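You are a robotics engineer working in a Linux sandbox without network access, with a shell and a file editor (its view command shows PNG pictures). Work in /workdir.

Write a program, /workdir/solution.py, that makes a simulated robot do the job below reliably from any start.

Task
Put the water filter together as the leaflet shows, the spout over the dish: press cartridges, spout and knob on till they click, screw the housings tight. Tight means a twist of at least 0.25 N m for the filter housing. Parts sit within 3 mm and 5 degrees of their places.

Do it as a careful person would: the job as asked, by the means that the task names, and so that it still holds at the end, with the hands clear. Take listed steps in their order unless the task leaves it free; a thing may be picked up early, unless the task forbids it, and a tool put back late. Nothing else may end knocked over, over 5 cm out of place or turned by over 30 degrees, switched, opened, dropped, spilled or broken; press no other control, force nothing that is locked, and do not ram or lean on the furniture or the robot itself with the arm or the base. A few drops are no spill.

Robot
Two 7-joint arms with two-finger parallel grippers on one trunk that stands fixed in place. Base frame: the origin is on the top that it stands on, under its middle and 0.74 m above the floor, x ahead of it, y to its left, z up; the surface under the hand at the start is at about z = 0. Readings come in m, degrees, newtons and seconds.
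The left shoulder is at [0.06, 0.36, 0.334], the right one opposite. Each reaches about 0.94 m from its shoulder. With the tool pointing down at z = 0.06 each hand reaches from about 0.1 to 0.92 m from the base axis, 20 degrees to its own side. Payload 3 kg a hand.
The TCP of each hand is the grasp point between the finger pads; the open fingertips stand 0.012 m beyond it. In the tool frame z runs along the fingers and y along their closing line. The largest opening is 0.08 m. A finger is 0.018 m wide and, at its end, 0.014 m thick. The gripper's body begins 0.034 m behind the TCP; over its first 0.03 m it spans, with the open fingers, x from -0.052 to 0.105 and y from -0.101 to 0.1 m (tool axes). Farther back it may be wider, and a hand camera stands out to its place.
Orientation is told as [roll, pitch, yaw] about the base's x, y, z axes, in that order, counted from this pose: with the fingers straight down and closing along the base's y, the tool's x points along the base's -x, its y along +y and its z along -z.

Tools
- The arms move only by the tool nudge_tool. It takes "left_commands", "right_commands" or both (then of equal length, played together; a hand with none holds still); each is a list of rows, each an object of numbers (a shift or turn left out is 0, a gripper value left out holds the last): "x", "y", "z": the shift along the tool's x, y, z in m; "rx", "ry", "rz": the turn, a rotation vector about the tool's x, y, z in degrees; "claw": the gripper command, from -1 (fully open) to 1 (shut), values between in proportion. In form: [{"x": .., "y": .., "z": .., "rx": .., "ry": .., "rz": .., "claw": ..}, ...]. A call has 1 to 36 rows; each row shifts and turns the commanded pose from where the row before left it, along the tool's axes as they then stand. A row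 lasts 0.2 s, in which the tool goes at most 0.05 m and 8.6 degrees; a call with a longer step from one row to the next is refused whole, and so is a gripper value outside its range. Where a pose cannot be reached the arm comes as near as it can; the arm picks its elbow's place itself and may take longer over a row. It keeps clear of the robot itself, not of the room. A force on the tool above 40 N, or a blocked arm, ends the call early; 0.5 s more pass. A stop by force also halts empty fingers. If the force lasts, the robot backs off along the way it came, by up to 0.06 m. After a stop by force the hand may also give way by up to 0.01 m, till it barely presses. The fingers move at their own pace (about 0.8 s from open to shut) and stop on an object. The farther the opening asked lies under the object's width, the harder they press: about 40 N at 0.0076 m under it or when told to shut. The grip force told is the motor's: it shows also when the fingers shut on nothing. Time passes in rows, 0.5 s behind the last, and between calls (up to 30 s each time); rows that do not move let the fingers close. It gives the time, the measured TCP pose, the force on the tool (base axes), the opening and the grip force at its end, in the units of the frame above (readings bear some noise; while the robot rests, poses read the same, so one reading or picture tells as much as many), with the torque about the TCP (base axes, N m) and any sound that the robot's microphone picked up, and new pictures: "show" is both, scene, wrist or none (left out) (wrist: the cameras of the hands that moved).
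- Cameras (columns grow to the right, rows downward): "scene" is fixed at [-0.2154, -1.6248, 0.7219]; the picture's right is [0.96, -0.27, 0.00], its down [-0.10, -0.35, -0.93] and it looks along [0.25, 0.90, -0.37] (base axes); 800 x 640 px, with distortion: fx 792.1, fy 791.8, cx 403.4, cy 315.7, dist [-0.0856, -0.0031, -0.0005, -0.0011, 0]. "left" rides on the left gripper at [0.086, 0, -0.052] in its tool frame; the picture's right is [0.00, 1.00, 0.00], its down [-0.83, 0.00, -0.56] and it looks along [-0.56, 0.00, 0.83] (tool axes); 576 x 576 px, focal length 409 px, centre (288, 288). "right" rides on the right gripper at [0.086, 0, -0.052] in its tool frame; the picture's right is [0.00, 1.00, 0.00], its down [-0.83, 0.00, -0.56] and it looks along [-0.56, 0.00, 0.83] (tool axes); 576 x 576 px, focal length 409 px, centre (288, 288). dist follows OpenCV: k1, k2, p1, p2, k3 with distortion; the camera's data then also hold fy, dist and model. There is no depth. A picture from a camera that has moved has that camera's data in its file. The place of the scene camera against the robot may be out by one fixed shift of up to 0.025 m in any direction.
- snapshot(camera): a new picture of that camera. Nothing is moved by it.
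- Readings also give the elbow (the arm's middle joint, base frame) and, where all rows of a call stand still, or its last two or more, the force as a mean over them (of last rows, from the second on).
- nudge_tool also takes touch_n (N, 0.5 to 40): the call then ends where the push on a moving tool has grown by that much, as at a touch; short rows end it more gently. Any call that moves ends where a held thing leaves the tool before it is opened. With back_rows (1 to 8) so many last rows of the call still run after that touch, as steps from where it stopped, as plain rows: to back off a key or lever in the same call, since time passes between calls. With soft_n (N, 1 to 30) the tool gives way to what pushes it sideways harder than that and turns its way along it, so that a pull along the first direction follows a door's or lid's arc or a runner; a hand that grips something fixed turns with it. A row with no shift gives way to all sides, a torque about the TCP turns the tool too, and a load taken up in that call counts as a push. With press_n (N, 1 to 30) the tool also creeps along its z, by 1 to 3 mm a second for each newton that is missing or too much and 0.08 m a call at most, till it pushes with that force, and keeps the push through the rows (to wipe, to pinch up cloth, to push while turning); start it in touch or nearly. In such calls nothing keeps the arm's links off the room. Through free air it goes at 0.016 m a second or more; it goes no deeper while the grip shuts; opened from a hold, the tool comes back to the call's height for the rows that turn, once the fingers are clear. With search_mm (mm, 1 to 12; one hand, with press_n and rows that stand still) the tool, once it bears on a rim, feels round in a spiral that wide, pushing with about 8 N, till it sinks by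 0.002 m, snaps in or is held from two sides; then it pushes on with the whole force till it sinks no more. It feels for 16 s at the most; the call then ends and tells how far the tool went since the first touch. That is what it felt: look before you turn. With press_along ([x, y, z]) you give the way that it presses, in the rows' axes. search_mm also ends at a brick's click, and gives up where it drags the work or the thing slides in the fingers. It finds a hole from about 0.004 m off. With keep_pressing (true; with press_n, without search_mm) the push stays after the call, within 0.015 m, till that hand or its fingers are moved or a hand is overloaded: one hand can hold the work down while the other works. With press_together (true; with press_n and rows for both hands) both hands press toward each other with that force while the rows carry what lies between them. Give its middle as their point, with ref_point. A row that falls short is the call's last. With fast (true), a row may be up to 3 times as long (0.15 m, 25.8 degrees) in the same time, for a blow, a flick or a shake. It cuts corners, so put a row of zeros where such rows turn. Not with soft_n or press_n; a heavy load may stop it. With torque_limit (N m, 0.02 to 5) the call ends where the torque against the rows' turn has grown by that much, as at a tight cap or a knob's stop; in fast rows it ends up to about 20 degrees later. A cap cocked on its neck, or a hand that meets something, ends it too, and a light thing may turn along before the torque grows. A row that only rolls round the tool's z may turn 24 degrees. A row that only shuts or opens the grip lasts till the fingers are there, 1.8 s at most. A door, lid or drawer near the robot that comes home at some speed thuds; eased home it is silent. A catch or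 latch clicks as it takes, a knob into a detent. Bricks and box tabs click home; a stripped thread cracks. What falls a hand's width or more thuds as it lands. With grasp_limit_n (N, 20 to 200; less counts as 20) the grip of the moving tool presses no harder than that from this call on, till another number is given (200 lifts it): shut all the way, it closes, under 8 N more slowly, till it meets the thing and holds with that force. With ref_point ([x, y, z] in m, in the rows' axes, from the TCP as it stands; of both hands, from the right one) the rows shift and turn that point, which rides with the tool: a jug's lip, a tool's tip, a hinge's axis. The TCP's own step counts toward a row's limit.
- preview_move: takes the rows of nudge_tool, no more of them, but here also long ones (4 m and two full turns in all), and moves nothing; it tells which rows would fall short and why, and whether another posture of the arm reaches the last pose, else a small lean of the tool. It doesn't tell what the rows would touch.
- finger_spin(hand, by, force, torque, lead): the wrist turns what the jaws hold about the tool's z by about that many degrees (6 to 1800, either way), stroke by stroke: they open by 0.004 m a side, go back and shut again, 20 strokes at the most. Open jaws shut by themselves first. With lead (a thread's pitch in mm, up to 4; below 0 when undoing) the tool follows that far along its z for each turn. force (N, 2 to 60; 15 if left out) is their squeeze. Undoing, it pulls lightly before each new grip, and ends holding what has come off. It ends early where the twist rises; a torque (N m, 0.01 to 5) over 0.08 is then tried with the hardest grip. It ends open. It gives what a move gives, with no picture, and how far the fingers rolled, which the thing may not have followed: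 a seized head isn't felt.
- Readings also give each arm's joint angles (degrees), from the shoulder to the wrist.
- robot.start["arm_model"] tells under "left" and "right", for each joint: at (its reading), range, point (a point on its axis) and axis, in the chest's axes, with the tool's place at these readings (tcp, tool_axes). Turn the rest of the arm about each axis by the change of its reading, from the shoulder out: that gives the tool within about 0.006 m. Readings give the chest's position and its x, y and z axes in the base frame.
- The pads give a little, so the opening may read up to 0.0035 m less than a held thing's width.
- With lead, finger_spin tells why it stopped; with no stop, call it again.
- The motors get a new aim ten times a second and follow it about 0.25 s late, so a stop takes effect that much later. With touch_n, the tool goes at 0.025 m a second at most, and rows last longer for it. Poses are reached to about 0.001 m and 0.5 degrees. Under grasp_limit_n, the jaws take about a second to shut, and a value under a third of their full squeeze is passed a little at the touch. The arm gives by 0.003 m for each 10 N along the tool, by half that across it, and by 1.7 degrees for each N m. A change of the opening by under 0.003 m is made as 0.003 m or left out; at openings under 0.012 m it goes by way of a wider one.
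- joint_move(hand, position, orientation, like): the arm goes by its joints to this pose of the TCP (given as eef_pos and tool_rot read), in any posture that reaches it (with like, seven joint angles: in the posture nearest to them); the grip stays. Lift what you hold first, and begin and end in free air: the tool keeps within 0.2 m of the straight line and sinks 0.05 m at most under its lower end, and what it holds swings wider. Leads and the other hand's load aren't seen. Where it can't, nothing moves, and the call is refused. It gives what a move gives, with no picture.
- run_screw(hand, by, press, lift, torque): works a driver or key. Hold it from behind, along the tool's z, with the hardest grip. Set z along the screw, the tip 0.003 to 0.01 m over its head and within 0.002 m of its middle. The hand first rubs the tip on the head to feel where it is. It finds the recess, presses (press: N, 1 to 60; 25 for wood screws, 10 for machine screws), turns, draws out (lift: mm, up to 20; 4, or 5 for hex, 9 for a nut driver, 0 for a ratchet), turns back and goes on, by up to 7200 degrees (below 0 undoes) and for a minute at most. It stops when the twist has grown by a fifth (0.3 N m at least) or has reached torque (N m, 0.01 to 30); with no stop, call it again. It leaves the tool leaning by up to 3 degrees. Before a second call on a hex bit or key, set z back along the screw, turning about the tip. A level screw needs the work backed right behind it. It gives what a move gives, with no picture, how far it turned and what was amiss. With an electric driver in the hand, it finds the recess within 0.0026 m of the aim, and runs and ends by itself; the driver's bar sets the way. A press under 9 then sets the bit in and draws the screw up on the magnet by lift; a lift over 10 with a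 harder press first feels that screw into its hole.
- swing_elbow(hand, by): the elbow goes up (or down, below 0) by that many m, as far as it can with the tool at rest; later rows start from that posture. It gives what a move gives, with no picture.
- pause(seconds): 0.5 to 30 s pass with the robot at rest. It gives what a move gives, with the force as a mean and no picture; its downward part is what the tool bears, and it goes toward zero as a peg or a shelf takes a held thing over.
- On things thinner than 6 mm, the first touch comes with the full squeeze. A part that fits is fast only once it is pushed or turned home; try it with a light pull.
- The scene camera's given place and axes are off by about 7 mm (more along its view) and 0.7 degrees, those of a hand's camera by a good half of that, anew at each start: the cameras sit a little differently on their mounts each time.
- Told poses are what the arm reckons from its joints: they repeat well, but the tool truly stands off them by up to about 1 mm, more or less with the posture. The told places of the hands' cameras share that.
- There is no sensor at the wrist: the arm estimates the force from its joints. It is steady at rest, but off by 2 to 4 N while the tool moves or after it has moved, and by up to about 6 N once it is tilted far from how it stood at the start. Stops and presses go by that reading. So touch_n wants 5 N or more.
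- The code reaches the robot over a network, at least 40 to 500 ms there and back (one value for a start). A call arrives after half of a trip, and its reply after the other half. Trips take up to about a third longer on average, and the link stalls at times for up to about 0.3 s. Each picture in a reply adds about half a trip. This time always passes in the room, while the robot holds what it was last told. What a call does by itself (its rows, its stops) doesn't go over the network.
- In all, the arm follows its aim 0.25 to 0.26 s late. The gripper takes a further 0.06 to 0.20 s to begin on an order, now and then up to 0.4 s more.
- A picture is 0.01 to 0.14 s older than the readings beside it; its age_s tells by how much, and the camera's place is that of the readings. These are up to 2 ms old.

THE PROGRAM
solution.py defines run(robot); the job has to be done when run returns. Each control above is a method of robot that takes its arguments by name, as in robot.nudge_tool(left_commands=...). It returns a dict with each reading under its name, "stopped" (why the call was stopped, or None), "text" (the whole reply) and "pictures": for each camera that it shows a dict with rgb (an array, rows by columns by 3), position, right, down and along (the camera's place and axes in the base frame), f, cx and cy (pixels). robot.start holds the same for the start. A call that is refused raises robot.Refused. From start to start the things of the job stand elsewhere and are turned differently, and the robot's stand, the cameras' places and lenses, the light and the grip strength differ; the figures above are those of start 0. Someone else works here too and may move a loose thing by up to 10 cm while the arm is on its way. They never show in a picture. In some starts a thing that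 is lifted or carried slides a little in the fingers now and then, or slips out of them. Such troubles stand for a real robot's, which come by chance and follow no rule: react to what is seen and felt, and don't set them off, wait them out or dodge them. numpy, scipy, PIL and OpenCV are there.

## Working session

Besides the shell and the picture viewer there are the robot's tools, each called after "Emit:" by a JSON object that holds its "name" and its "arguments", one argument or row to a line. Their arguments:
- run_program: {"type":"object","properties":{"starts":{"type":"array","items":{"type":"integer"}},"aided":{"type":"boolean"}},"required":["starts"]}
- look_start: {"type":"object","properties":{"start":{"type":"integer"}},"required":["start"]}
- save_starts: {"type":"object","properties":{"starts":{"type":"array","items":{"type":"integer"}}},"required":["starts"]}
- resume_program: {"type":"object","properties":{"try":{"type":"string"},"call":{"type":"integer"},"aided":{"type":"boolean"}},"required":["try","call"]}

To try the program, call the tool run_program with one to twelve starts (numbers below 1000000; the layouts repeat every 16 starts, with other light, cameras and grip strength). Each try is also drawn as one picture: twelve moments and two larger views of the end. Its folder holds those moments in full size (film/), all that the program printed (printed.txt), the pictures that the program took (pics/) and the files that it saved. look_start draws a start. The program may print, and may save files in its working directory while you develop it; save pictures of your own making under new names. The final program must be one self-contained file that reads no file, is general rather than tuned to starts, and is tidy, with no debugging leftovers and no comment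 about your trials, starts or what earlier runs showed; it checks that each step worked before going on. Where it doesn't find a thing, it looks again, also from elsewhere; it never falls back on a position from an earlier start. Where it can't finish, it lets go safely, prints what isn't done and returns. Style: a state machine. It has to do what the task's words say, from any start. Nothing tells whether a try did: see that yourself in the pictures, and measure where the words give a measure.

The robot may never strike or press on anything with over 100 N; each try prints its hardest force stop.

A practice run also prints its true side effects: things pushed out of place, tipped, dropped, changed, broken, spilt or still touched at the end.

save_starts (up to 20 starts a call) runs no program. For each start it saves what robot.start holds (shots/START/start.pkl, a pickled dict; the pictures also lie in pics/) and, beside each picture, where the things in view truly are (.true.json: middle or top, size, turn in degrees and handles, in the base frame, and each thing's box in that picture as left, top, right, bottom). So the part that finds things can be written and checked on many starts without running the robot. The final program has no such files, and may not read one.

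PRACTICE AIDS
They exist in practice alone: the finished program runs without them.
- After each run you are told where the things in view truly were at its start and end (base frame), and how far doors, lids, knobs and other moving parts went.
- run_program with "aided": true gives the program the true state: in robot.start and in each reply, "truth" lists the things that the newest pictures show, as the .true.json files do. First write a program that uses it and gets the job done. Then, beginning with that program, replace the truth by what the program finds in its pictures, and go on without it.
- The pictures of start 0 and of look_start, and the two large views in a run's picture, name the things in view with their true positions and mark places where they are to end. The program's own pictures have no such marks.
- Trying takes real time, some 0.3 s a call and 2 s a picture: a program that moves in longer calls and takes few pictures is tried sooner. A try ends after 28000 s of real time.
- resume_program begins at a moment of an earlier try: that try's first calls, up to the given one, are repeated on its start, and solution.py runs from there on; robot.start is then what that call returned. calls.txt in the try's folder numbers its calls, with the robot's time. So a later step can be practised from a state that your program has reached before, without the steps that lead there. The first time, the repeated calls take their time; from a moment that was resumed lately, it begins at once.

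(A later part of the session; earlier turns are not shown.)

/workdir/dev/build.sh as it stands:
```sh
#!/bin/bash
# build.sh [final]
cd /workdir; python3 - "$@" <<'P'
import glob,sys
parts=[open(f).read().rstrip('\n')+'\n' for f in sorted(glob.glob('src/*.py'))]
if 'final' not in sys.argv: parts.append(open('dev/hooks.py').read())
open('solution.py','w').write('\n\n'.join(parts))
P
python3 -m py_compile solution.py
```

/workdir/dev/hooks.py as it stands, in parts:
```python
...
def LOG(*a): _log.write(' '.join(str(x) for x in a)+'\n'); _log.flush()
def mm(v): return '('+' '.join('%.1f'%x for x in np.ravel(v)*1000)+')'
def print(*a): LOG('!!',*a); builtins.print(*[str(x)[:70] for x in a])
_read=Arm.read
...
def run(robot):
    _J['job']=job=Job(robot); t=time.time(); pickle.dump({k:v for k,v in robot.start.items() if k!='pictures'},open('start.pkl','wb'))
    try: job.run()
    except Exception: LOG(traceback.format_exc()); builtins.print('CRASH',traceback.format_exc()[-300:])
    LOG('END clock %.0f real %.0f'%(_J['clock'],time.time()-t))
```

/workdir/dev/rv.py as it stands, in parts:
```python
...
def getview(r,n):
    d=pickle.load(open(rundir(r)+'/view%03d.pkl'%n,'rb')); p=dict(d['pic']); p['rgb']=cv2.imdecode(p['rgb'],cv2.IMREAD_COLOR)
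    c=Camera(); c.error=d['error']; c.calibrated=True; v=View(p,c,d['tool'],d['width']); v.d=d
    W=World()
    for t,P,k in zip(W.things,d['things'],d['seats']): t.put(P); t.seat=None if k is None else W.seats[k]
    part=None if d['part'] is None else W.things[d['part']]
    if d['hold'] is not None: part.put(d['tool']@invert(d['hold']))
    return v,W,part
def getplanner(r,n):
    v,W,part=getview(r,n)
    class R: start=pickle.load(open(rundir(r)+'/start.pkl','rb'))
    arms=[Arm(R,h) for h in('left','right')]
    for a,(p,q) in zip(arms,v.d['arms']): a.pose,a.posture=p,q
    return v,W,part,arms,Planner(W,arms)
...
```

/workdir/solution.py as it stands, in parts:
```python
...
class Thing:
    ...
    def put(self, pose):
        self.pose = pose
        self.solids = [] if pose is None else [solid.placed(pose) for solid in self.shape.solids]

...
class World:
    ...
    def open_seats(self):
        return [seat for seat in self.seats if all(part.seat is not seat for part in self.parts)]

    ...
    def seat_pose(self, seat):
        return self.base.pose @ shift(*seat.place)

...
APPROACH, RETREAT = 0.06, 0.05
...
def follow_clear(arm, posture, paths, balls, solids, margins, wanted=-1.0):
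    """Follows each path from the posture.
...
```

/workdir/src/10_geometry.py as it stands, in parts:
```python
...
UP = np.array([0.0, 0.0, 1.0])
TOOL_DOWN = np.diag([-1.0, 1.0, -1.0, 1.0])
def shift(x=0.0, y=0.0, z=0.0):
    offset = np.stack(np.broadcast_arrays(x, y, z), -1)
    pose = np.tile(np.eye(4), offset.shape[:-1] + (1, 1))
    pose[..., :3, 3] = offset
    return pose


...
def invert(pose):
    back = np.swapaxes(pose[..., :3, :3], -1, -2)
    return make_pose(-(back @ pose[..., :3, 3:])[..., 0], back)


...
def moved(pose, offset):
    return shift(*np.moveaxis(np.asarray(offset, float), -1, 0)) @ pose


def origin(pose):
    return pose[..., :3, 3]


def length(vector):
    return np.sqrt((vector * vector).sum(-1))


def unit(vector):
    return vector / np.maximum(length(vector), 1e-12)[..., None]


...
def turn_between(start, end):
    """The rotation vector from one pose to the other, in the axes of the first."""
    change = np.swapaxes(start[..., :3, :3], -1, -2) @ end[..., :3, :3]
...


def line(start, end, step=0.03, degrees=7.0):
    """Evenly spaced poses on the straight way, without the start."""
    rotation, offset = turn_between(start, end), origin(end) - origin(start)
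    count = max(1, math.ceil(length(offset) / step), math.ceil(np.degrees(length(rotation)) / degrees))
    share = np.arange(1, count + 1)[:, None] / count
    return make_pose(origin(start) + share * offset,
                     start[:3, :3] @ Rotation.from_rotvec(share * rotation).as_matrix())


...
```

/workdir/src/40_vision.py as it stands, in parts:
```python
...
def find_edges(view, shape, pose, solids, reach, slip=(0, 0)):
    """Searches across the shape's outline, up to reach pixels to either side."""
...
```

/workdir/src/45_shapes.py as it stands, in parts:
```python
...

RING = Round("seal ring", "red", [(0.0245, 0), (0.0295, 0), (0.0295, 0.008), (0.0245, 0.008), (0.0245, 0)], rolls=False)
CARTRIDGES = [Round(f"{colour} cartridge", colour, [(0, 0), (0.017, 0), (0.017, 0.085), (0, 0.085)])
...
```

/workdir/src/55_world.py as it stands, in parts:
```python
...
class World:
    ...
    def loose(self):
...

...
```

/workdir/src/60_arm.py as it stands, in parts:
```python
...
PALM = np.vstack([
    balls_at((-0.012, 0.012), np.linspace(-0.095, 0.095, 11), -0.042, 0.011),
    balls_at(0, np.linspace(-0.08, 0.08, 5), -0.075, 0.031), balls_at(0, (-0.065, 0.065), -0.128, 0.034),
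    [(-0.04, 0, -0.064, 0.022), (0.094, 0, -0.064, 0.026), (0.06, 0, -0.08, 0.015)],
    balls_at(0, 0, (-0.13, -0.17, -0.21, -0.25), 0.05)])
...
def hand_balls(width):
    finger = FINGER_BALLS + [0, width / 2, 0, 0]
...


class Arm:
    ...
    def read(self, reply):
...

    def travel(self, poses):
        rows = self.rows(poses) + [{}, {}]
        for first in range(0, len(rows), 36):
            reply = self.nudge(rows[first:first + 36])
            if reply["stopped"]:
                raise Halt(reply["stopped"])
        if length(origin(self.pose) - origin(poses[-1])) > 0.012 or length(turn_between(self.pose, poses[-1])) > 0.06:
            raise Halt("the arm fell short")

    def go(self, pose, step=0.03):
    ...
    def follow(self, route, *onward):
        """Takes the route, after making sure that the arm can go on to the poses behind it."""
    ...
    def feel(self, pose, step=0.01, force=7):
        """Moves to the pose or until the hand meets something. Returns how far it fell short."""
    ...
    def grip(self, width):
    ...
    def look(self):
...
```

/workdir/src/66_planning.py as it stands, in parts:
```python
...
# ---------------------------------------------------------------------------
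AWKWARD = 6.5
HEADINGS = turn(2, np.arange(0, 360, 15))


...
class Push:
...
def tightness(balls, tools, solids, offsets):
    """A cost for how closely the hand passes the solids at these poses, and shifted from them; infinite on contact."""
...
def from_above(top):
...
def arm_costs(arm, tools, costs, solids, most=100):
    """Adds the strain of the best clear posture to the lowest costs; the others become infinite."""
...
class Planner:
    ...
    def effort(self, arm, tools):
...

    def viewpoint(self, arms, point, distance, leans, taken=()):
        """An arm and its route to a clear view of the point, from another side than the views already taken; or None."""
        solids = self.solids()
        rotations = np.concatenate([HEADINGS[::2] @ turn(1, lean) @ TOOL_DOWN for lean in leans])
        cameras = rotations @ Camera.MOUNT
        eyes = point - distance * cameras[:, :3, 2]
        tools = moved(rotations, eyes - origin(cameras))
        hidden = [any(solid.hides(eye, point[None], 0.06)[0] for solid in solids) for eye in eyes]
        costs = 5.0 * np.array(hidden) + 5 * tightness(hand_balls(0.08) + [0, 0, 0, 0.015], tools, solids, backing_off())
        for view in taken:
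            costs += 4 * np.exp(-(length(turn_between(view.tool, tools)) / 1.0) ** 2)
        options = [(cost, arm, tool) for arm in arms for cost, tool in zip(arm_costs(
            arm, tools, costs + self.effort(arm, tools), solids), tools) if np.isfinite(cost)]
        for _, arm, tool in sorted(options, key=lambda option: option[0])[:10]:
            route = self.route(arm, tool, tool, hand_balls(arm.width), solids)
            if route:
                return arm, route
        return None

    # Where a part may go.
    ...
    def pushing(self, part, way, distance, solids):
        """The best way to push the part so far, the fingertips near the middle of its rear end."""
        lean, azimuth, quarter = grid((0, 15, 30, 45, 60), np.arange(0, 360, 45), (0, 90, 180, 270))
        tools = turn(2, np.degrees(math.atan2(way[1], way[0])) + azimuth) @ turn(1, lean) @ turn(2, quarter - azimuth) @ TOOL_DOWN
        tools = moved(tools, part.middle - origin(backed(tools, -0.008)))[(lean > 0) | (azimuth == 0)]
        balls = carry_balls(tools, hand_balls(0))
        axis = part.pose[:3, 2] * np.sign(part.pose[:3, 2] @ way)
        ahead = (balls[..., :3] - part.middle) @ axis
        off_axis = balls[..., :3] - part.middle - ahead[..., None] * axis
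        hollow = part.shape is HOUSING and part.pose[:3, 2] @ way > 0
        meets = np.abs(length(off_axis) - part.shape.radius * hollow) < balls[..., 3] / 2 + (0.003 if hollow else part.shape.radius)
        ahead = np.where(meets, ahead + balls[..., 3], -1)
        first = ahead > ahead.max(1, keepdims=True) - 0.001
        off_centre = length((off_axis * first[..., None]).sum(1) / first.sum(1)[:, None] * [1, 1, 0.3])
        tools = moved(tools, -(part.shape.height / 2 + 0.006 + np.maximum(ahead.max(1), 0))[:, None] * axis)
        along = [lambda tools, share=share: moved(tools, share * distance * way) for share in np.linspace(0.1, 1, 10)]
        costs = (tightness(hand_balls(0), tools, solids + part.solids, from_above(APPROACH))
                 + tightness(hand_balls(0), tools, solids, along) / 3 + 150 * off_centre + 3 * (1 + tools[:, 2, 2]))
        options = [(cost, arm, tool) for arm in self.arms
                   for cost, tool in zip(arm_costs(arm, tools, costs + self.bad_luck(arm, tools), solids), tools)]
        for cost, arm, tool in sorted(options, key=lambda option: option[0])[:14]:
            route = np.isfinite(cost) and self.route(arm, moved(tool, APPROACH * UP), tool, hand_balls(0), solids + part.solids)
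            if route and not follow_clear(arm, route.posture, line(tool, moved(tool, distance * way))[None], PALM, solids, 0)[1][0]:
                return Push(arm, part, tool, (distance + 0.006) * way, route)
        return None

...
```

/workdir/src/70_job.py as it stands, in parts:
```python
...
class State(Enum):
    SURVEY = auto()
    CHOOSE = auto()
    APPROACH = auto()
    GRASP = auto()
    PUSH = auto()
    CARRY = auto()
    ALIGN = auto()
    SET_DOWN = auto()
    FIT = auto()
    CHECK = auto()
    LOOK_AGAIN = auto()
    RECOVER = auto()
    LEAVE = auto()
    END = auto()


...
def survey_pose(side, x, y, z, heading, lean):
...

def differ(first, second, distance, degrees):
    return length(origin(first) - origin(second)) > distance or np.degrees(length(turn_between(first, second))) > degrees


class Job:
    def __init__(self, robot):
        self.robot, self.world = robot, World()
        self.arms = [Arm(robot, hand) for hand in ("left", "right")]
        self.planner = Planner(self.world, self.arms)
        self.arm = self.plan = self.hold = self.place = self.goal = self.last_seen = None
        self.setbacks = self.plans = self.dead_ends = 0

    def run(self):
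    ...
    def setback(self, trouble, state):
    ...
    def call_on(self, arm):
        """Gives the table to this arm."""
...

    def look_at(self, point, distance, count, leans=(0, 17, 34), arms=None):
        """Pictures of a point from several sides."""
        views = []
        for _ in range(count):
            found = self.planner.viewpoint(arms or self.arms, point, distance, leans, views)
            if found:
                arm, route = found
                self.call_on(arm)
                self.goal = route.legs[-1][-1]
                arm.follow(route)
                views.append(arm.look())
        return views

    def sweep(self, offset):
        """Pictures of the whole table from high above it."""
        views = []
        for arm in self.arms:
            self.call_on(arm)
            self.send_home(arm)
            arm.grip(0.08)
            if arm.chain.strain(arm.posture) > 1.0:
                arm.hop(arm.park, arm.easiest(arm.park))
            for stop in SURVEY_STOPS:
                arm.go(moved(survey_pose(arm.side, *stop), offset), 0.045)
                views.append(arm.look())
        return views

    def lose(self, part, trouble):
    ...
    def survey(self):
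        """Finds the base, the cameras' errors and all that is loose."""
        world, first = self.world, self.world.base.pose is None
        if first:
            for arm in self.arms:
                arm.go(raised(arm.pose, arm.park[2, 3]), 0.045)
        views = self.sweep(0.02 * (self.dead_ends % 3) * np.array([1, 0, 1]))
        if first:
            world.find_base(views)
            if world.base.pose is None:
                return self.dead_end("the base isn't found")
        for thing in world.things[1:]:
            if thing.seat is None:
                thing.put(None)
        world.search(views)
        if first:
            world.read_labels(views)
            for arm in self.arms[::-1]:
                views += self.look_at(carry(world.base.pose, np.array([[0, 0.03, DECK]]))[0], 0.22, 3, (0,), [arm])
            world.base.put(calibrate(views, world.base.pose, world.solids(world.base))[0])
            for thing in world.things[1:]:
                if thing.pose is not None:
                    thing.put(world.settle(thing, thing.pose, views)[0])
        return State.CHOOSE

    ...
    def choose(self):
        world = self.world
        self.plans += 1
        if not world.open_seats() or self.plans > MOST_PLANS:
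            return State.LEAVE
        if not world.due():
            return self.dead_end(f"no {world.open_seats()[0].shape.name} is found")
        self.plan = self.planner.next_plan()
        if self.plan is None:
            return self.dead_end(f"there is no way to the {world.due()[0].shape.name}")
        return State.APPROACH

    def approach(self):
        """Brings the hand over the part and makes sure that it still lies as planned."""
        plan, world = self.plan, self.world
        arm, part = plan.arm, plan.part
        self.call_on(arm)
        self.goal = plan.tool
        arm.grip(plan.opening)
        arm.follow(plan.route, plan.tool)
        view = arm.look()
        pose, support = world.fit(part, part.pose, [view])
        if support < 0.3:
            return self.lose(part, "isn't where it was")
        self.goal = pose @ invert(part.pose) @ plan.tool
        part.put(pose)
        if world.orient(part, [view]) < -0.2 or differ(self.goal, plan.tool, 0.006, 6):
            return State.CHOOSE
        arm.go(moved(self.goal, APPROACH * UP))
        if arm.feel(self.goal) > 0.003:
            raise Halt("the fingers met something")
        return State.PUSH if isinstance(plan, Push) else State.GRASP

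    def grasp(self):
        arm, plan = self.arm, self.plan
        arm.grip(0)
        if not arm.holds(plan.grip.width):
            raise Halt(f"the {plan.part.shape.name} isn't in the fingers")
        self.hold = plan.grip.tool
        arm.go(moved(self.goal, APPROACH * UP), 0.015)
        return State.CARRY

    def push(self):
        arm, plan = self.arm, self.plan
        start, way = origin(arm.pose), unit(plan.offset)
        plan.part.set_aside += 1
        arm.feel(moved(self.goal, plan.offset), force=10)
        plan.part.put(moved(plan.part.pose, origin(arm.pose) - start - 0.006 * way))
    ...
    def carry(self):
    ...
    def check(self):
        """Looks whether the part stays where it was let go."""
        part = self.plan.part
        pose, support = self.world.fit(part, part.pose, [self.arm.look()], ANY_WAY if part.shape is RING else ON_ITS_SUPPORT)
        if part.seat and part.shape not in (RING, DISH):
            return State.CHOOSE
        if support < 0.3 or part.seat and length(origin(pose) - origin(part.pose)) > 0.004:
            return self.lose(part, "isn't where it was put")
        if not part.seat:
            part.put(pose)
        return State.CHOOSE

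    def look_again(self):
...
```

View /workdir/v/a.png

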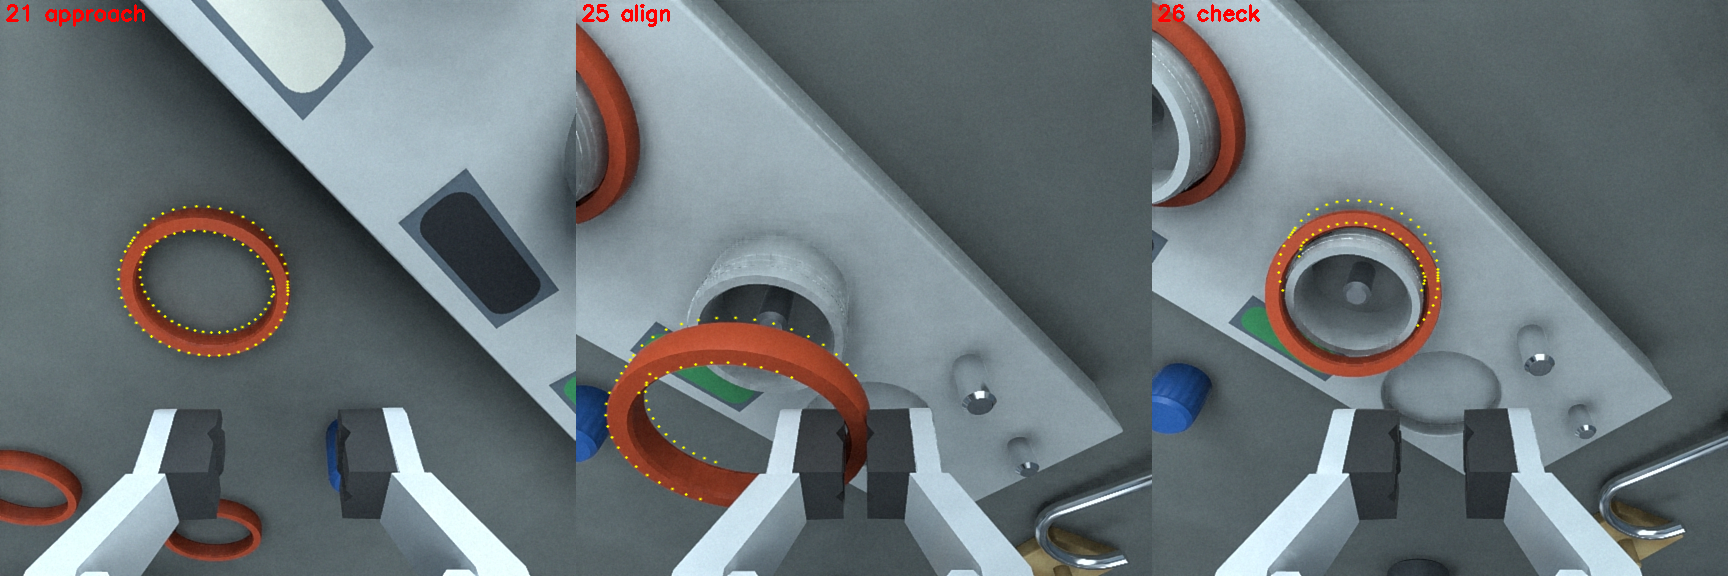

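```bash
cd /workdir && cat > /tmp/t.py <<'E'
import sys; sys.path.insert(0,'/workdir/dev')
from rv import *
for n in (21,24,30,22,25,31):
    v,W,part=getview('019',n); t=min(v.d['truth'],key=lambda t: length(np.array(t['centre'])-part.middle))
    if n==21: print(t)
    pose=moved(part.pose,np.array(t['centre'])-part.middle)
    e=find_edges(v,RING,pose,[],6); L=carry(invert(pose),e.points); r=np.hypot(L[:,0],L[:,1]); sc=length(e.pulls)
    out=[]
    for name,m in (('outTop',(r>.027)&(L[:,2]>.007)),('outBot',(r>.027)&(L[:,2]<.001)),('inTop',(r<.027)&(L[:,2]>.007)),('inBot',(r<.027)&(L[:,2]<.001))):
        m=m&(e.found>.5); out.append('%s %.2f(%d)'%(name,np.median(e.offsets[m]/sc[m])*1000,m.sum()))
    print(n,out)
v,W,part,arms,P=getplanner('019',32); r=W.loose()[0]; print(r.pose.round(3))
E
python3 /tmp/t.py
```

```text
{'name': 'seal ring', 'centre': [0.292, 0.124, 0.004], 'size': [0.059, 0.059, 0.008], 'yaw': 83.0, 'tilt': 0, 'foot_top_z': [0.0, 0.008]}
21 ['outTop 0.06(29)', 'outBot -0.42(18)', 'inTop -0.37(19)', 'inBot -0.61(28)']
24 ['outTop 0.17(31)', 'outBot -0.30(18)', 'inTop -0.24(19)', 'inBot -0.67(28)']
30 ['outTop -0.42(30)', 'outBot 0.24(19)', 'inTop -0.87(20)', 'inBot -0.18(27)']
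22 ['outTop 0.11(13)', 'outBot -1.04(10)', 'inTop 0.85(13)', 'inBot -0.77(11)']
25 ['outTop -0.29(14)', 'outBot -0.34(16)', 'inTop -0.12(12)', 'inBot -0.30(12)']
31 ['outTop -0.22(13)', 'outBot -0.04(16)', 'inTop -0.66(12)', 'inBot -0.47(13)']
[[ 0.992 -0.003  0.123  0.42 ]
 [-0.008  0.996  0.086  0.   ]
 [-0.123 -0.086  0.989  0.046]
 [ 0.     0.     0.     1.   ]]
```

```bash
cd /workdir && python3 - <<'E'
p='src/45_shapes.py'; s=open(p).read()
s=s.replace("[(0.0245, 0), (0.0295, 0), (0.0295, 0.008), (0.0245, 0.008), (0.0245, 0)]","[(0.0249, 0), (0.0293, 0), (0.0293, 0.008), (0.0249, 0.008), (0.0249, 0)]")
open(p,'w').write(s)
p='src/66_planning.py'; s=open(p).read()
s=s.replace('''        options = [(cost, arm, tool) for arm in arms for cost, tool in zip(arm_costs(
            arm, tools, costs + self.effort(arm, tools), solids), tools) if np.isfinite(cost)]
        for _, arm, tool in sorted(options, key=lambda option: option[0])[:10]:
            route = self.route(arm, tool, tool, hand_balls(arm.width), solids)
            if route:
                return arm, route
        return None
''','''        return next(self.ways_to(arms, tools, costs, 0, 0.08, solids), None)

    def tamping(self, ring):
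        """An arm, its pose and its route for pressing down a ring that hangs on its neck, with a finger on the high side."""
        solids = self.solids(ring)
        tools = self.world.seat_pose(ring.seat) @ HEADINGS @ shift(z=RING.height + 0.013) @ TOOL_DOWN
        costs = 4 * np.abs(tools[:, :2, 0] @ unit(ring.pose[:2, 2]))
        costs += tightness(hand_balls(STRADDLE + 0.002), tools, solids, from_above(APPROACH))
        return next(self.ways_to(self.arms, tools, costs, APPROACH, STRADDLE, solids), None)
''')
s=s.replace('''    def viewpoint(self''','''    def ways_to(self, arms, tools, costs, rise, width, solids):
        """Yields an arm, a pose and the route to so far above it, the best first."""
        options = [(cost, arm, tool) for arm in arms for cost, tool in zip(arm_costs(
            arm, tools, costs + self.effort(arm, tools), solids), tools) if np.isfinite(cost)]
        for _, arm, tool in sorted(options, key=lambda option: option[0])[:14]:
            route = self.route(arm, moved(tool, rise * UP), tool, hand_balls(width), solids)
            if route:
                yield arm, tool, route

    def viewpoint(self''').replace("An arm and its route to a clear view","An arm, its pose and its route for a clear view")
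old=s[s.index("        options = [(cost, arm, tool) for arm in self.arms\n"):s.index("                return Push(arm")]
s=s.replace(old,'''        for arm, tool, route in self.ways_to(self.arms, tools, costs, APPROACH, 0, solids + part.solids):
            if not follow_clear(arm, route.posture, line(tool, moved(tool, distance * way))[None], PALM, solids, 0)[1][0]:
''')
s=s.replace("AWKWARD = 6.5\n","AWKWARD = 6.5\nSTRADDLE = 0.05\n")
open(p,'w').write(s)
p='src/70_job.py'; s=open(p).read()
s=s.replace('''                arm, route = found
                self.call_on(arm)
                self.goal = route.legs[-1][-1]
                arm.follow(route)
                views.append(arm.look())
''','''                self.start_out(*found)
                views.append(self.arm.look())
''')
s=s.replace('''    def look_at(self''','''    def start_out(self, arm, goal, route, width=None):
        self.call_on(arm)
        self.goal = goal
        if width is not None:
            arm.grip(width)
        arm.follow(route, goal)

    def look_at(self''')
s=s.replace('''        self.call_on(arm)
        self.goal = plan.tool
        arm.grip(plan.opening)
        arm.follow(plan.route, plan.tool)
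''','''        self.start_out(arm, plan.tool, plan.route, plan.opening)
''')
s=s.replace('''        if support < 0.3 or part.seat and length(origin(pose) - origin(part.pose)) > 0.004:
            return self.lose(part, "isn't where it was put")
        if not part.seat:
            part.put(pose)
        return State.CHOOSE
''','''        if support < 0.3:
            return self.lose(part, "isn't where it was put")
        part.put(pose)
        if part.seat:
            off = origin(pose) - origin(self.world.seat_pose(part.seat))
            if length(off) < 0.003:
                part.put(self.world.seat_pose(part.seat))
            elif part.shape is RING and length(off[:2]) < 0.008 and self.tamps < 2:
                return State.TAMP
            else:
                part.seat = None
                return self.setback(f"the {part.shape.name} isn't on its seat", State.CHOOSE)
        return State.CHOOSE

    def tamp(self):
        """Presses down a ring that hangs on its neck."""
        self.tamps += 1
        found = self.planner.tamping(self.plan.part)
        if found:
            self.start_out(*found, STRADDLE)
            self.arm.feel(self.goal, 0.004, 12)
            self.arm.go(moved(self.goal, APPROACH * UP))
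            self.plan.part.put(self.world.seat_pose(self.plan.part.seat))
        return State.CHECK
''')
s=s.replace("    CHECK = auto()\n","    CHECK = auto()\n    TAMP = auto()\n").replace("self.setbacks = self.plans = self.dead_ends = 0","self.setbacks = self.plans = self.dead_ends = self.tamps = 0")
s=s.replace("        self.plans += 1\n","        self.plans, self.tamps = self.plans + 1, 0\n")
s=s.replace("                arm.go(moved(survey_pose(arm.side, *stop), offset), 0.045)\n","                arm.travel(line(arm.pose, moved(survey_pose(arm.side, *stop), offset), 0.045), exactly=False)\n")
s=s.replace("0.02 * (self.dead_ends % 3) * np.array([1, 0, 1])","0.03 * np.array([0, (self.dead_ends + 1) % 3 - 1, 0])")
open(p,'w').write(s)
p='src/60_arm.py'; s=open(p).read()
s=s.replace("def travel(self, poses):","def travel(self, poses, exactly=True):").replace("        if length(origin(self.pose) - origin(poses[-1])) > 0.012 or length(turn_between(self.pose, poses[-1])) > 0.06:","        if exactly and differ(self.pose, poses[-1], 0.012, 3.5):")
open(p,'w').write(s)
p='src/70_job.py'; s=open(p).read()
d=s[s.index("def differ("):s.index("class Job:")]; s=s.replace(d,""); open(p,'w').write(s)
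p='src/10_geometry.py'; s=open(p).read(); s=s.replace("def line(",d+"def line(",1); open(p,'w').write(s)
p='dev/hooks.py'; s=open(p).read()
s=s.replace("def print(*a): LOG('!!',*a); builtins.print(*[str(x)[:70] for x in a])","MOST_SETBACKS=12\ndef print(*a): LOG('!!',*a)")
s=s.replace("    LOG('END clock","    builtins.print('setbacks',job.setbacks,'open',len(job.world.open_seats()))\n    LOG('END clock")
open(p,'w').write(s)
E
dev/build.sh; cat >> solution.py <<'E'
_f=Job.fit; _cnt=[0]
def _fit2(self):
    if self.plan.part.shape is RING and _cnt[0]<3:
        _cnt[0]+=1; self.goal=self.goal@shift(*[(0.0025,0,0),(0,0.0025,0),(-0.002,-0.002,0)][_cnt[0]-1])
    return _f(self)
Job.fit=_fit2
E
```

```text
(no output)
```

Emit:
{"name": "run_program", "arguments": {
  "starts": [1,4],
  "aided": true
}}

```text
start 1: the program ran to its end; ended at 365 s after 208 calls; force stops 0; side effects: none; picture: runs/020_start1/film.png
truly, at the start (base frame, m): seal ring middle [0.292, 0.124, 0.004], turned 83.0 degrees; seal ring middle [0.157, 0.012, 0.004], turned -34.0 degrees; drip dish middle [0.188, -0.243, 0.01], turned -17.0 degrees; sediment cartridge middle [0.362, 0.441, 0.017], turned -44.0 degrees; filter housing middle [0.54, 0.433, 0.028], turned 37.0 degrees; carbon cartridge middle [0.532, 0.186, 0.017], turned 49.0 degrees; filter housing middle [0.231, 0.337, 0.028], turned -122.0 degrees; mineral cartridge middle [0.513, 0.118, 0.017], turned -173.0 degrees; filter housing middle [0.407, 0.317, 0.028], turned 147.0 degrees; spout middle [0.441, -0.259, 0.016], turned 103.0 degrees; tap knob middle [0.274, 0.018, 0.013], turned 118.0 degrees; leaflet middle [0.669, 0.04, 0.133], turned -90.0 degrees
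truly, at the end (base frame, m): seal ring middle [0.42, 0.085, 0.048], turned 111.0 degrees; seal ring middle [0.417, 0.085, 0.06], turned 62.0 degrees; seal ring middle [0.419, 0.0, 0.034], turned -9.0 degrees; drip dish middle [0.188, -0.243, 0.01], turned -17.0 degrees; sediment cartridge middle [0.362, 0.441, 0.017], turned -44.0 degrees; filter housing middle [0.54, 0.433, 0.028], turned 37.0 degrees; carbon cartridge middle [0.532, 0.186, 0.017], turned 49.0 degrees; filter housing middle [0.231, 0.337, 0.028], turned -122.0 degrees; mineral cartridge middle [0.513, 0.118, 0.017], turned -173.0 degrees; filter housing middle [0.407, 0.317, 0.028], turned 147.0 degrees; spout middle [0.441, -0.259, 0.016], turned 103.0 degrees; tap knob middle [0.274, 0.018, 0.013], turned 118.0 degrees
setbacks 13 open 11

start 4: the program ran to its end; ended at 588 s after 341 calls; force stops 0; side effects: none; picture: runs/020_start4/film.png
truly, at the start (base frame, m): seal ring middle [0.455, 0.068, 0.004], turned 106.0 degrees; seal ring middle [0.185, 0.001, 0.004], turned -14.0 degrees; seal ring middle [0.076, -0.098, 0.004], turned -83.0 degrees; drip dish middle [0.197, -0.262, 0.01], turned -144.0 degrees; sediment cartridge middle [0.055, 0.145, 0.017], turned 159.0 degrees; filter housing middle [0.509, 0.282, 0.028], turned -11.0 degrees; carbon cartridge middle [0.368, 0.273, 0.017], turned 86.0 degrees; filter housing middle [0.242, 0.378, 0.028], turned -42.0 degrees; mineral cartridge middle [0.215, 0.109, 0.017], turned -16.0 degrees; filter housing middle [0.254, 0.257, 0.028], turned 151.0 degrees; spout middle [0.071, -0.201, 0.009], turned -19.0 degrees; tap knob middle [0.259, -0.062, 0.013], turned 118.0 degrees; leaflet middle [0.621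, -0.026, 0.133], turned -88.0 degrees; spout rest middle [0.35, -0.3, 0.014], turned -90.0 degrees
truly, at the end (base frame, m): seal ring middle [0.368, 0.036, 0.034], turned 135.0 degrees; seal ring middle [0.368, -0.047, 0.048], turned -9.0 degrees; seal ring middle [0.368, 0.035, 0.042], turned 101.0 degrees; drip dish middle [0.197, -0.262, 0.01], turned -144.0 degrees; sediment cartridge middle [0.055, 0.145, 0.017], turned 159.0 degrees; filter housing middle [0.509, 0.282, 0.028], turned -11.0 degrees; carbon cartridge middle [0.368, 0.273, 0.017], turned 86.0 degrees; filter housing middle [0.242, 0.378, 0.028], turned -42.0 degrees; mineral cartridge middle [0.215, 0.109, 0.017], turned -16.0 degrees; filter housing middle [0.254, 0.257, 0.028], turned 151.0 degrees; spout middle [0.071, -0.201, 0.009], turned -19.0 degrees; tap knob middle [0.259, -0.062, 0.013], turned 118.0 degrees
setbacks 13 open 12
```

```bash
cd /workdir && cut -c1-130 runs/020_start1/log.txt | grep -v 'fit base\|width' | sed -n 5,42p; echo; cut -c1-130 runs/020_start4/log.txt | grep -v 'fit base\|width' | sed -n 5,50p
```

```text
   v21 fit seal  d(0.1 -0.4 0.0) rot[-0.  0.  0.] sup 1.00 truth-fit (-0.2 0.7 -0.0)
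   v22 fit seal  d(-0.4 -0.2 0.6) rot[ 0.3 -0.3 -0. ] sup 0.98 truth-fit (0.9 0.3 -0.1)
   feel off (-0.1 0.7 2.6)
!! Setback: the seal ring doesn't go onto its seat
RECOVER
   v23 fit seal  d(0.1 0.4 -0.2) rot[ 0.3 -0.1  0. ] sup 0.98 truth-fit (0.3 1.0 0.0)
   feel off (0.6 -0.4 1.7)
   v24 fit seal  d(2.7 -0.6 15.2) rot[ 8.2 25.6 -0. ] sup 0.95 truth-fit (0.1 -0.3 -0.2)
   feel off (0.2 -0.7 2.8)
   v25 fit seal  d(2.6 -0.5 15.0) rot[ 6.7 25.8 -0.1] sup 0.95 truth-fit (0.2 -0.3 -1.0)
   feel off (0.1 -0.8 6.5)
   v26 fit seal  d(2.9 -0.6 15.1) rot[ 5.2 25.6 -0.2] sup 0.96 truth-fit (-0.1 -0.3 -0.1)
!! Setback: the seal ring isn't on its seat
PLAN 169s left seal ring at [0.156 0.012 0.004] grip z16 tilt 0 -> seat
   v27 fit seal  d(0.4 -0.5 0.0) rot[-0.  0. -0.] sup 0.99 truth-fit (0.2 0.5 -0.0)
   v28 fit seal  d(-0.0 -0.4 -0.4) rot[ 0.2 -0.2  0. ] sup 0.98 truth-fit (0.4 0.9 0.2)
   feel off (-0.1 -1.1 2.5)
!! Setback: the seal ring doesn't go onto its seat
RECOVER
   v29 fit seal  d(0.1 -0.4 0.2) rot[ 0.3  0.3 -0. ] sup 0.98 truth-fit (0.4 0.6 -0.2)
   feel off (0.0 -0.1 -0.6)
   v30 fit seal  d(0.6 0.2 1.4) rot[-0.8 -0.1  0. ] sup 0.95 truth-fit (0.3 -0.1 -1.4)
PLAN 200s right seal ring at [0.121 0.113 0.004] grip z16 tilt 0 -> seat
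   v31 fit seal  d(0.7 -0.2 0.0) rot[-0.  0. -0.] sup 0.99 truth-fit (-0.5 -0.5 -0.0)
   v32 fit seal  d(-0.8 0.9 0.1) rot[-0.2 -1.   0. ] sup 0.86 truth-fit (0.4 -0.5 0.5)
   feel off (-0.2 0.0 8.5)
!! Setback: the seal ring doesn't go onto its seat
RECOVER
   v33 fit seal  d(1.1 -0.9 -3.1) rot[-1.6 -1.6 -0.1] sup 0.86 truth-fit (0.6 0.4 -0.6)
   feel off (-0.7 0.0 9.7)
!! Setback: the seal ring doesn't go onto its seat
RECOVER
   v34 fit seal  d(0.2 -0.0 -0.1) rot[-1.   0.9 -0. ] sup 0.93 truth-fit (-0.1 0.1 -0.7)
   feel off (0.4 0.9 7.7)
   v35 fit seal  d(0.3 2.0 -0.1) rot[ 0.5 -0.1  0. ] sup 0.98 truth-fit (-0.3 -0.8 0.1)
PLAN 263s right seal ring at [0.27  0.112 0.004] grip z16 tilt 0 -> seat
   v36 fit seal  d(-0.1 -0.1 -0.0) rot[-0.  -0.  -0.7] sup 0.97 truth-fit (-0.2 -0.7 0.1)
   v37 fit seal  d(0.2 -0.3 -0.8) rot[ 0.2 -0.2  0. ] sup 0.97 truth-fit (0.8 0.5 0.2)

   v22 fit seal  d(-0.8 -0.2 -0.4) rot[ 0.4 -0.5 -0. ] sup 0.96 truth-fit (0.5 -0.3 -0.6)
   feel off (0.9 0.6 2.3)
!! Setback: the seal ring doesn't go onto its seat
RECOVER
   v23 fit seal  d(0.1 -0.3 0.0) rot[ 0.3 -0.1  0. ] sup 0.97 truth-fit (0.6 -0.8 -0.4)
   feel off (0.8 0.0 0.8)
   v24 fit seal  d(1.9 -1.7 15.1) rot[21.5 13.4  0.1] sup 0.99 truth-fit (-0.4 -0.4 -1.1)
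   feel off (-0.5 1.2 9.9)
   v25 fit seal  d(0.7 -1.6 14.1) rot[20.7  7.1  0. ] sup 0.95 truth-fit (0.8 -0.5 -0.1)
   feel off (-0.4 1.6 6.1)
   v26 fit seal  d(0.8 -0.8 13.2) rot[17.2  6.3  0.1] sup 0.96 truth-fit (-0.3 -0.3 -0.2)
!! Setback: the seal ring isn't on its seat
PLAN 169s left seal ring at [0.184 0.001 0.004] grip z16 tilt 0 -> seat
   v27 fit seal  d(0.9 0.2 0.0) rot[ 0.  0. -0.] sup 0.97 truth-fit (0.4 0.0 -0.0)
!! Setback: the seal ring isn't in the fingers
RECOVER
LOOK_AGAIN
PLAN 209s right seal ring at [ 0.148 -0.038  0.004] grip z16 tilt 0 -> seat
   v31 fit seal  d(-0.2 -0.3 0.0) rot[ 0.  0. -0.] sup 0.95 truth-fit (0.4 0.2 -0.0)
   v32 fit seal  d(0.0 0.6 -0.0) rot[-0.3 -0.8 -0. ] sup 0.95 truth-fit (1.3 0.9 0.3)
   feel off (0.1 0.8 1.7)
   v33 fit seal  d(-2.4 4.0 8.9) rot[-23.9  -2.9   0.1] sup 0.68 truth-fit (2.9 -1.1 6.1)
   feel off (0.4 -0.1 1.7)
   v34 fit seal  d(-0.6 3.4 13.4) rot[-27.6   1.   -0.1] sup 0.69 truth-fit (1.1 0.4 1.6)
   feel off (0.1 0.6 1.7)
   v35 fit seal  d(-1.8 3.5 11.0) rot[-26.1  -0.4   0.1] sup 0.67 truth-fit (2.3 0.4 4.0)
!! Setback: the seal ring isn't on its seat
PLAN 252s left seal ring at [ 0.075 -0.099  0.004] grip z16 tilt 0 -> seat
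   v36 fit seal  d(1.2 0.5 0.0) rot[ 0.  0. -0.] sup 0.99 truth-fit (0.3 0.2 -0.0)
   v37 fit seal  d(-0.3 0.4 -0.2) rot[-0.4 -0.3  0. ] sup 0.82 truth-fit (0.2 -0.5 -0.2)
   feel off (0.1 -0.8 8.9)
!! Setback: the seal ring doesn't go onto its seat
RECOVER
   v38 fit seal  d(0.9 -1.0 -3.3) rot[-2.2 -0.1 -0.1] sup 0.90 truth-fit (-0.0 -0.9 -1.5)
   feel off (0.4 -0.6 10.6)
!! Setback: the seal ring doesn't go onto its seat
RECOVER
   v39 fit seal  d(-0.2 0.3 0.3) rot[-1.2 -0.2 -0. ] sup 0.95 truth-fit (0.0 -0.0 -1.6)
   feel off (0.1 -0.2 7.7)
   v40 fit seal  d(-0.5 -0.5 0.9) rot[-0.1  0.3 -0. ] sup 0.99 truth-fit (0.5 0.4 -0.9)
PLAN 312s left seal ring at [ 0.19  -0.     0.005] grip z16 tilt 0 -> seat
   v41 fit seal  d(0.5 0.2 -0.0) rot[-0.  -0.   0.9] sup 0.99 truth-fit (-0.0 0.2 -0.9)
   v42 fit seal  d(-1.2 -0.3 0.9) rot[ 0.3 -0.3 -0. ] sup 0.97 truth-fit (0.1 -0.2 -0.5)
   feel off (-0.1 0.6 0.8)
   v43 fit seal  d(1.8 -0.8 15.2) rot[ 1.7  5.  -0. ] sup 0.60 truth-fit (-0.4 -1.3 3.8)
   v44 fit seal  d(0.5 -0.4 4.3) rot[11.3  0.4 -2.3] sup 0.59 truth-fit (-0.9 -0.9 -0.5)
```

```bash
cd /workdir && ls && wc -l src/*.py dev/*.py && cat dev/build.sh
```

```text
__pycache__
dev
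pics
runs
shots
solution.py
src
start0
v
    12 src/00_head.py
    95 src/10_geometry.py
    89 src/20_kinematics.py
    78 src/30_solids.py
   189 src/40_vision.py
   175 src/45_shapes.py
   121 src/50_finding.py
   214 src/55_world.py
   129 src/60_arm.py
   121 src/62_routes.py
    67 src/64_grips.py
   376 src/66_planning.py
   360 src/70_job.py
   138 dev/base0.py
    11 dev/data.py
    38 dev/e_reach.py
    20 dev/evalvis.py
    37 dev/fitbase.py
    67 dev/hooks.py
    54 dev/kin0.py
    36 dev/lib.py
    39 dev/meas.py
    34 dev/mini.py
    16 dev/mont.py
    69 dev/plansim.py
    27 dev/rv.py
    27 dev/survey0.py
    22 dev/why.py
  2661 total
#!/bin/bash
# build.sh [final]
cd /workdir; python3 - "$@" <<'P'
import glob,sys
parts=[open(f).read().rstrip('\n')+'\n' for f in sorted(glob.glob('src/*.py'))]
if 'final' not in sys.argv: parts.append(open('dev/hooks.py').read())
open('solution.py','w').write('\n\n'.join(parts))
P
python3 -m py_compile solution.py
```

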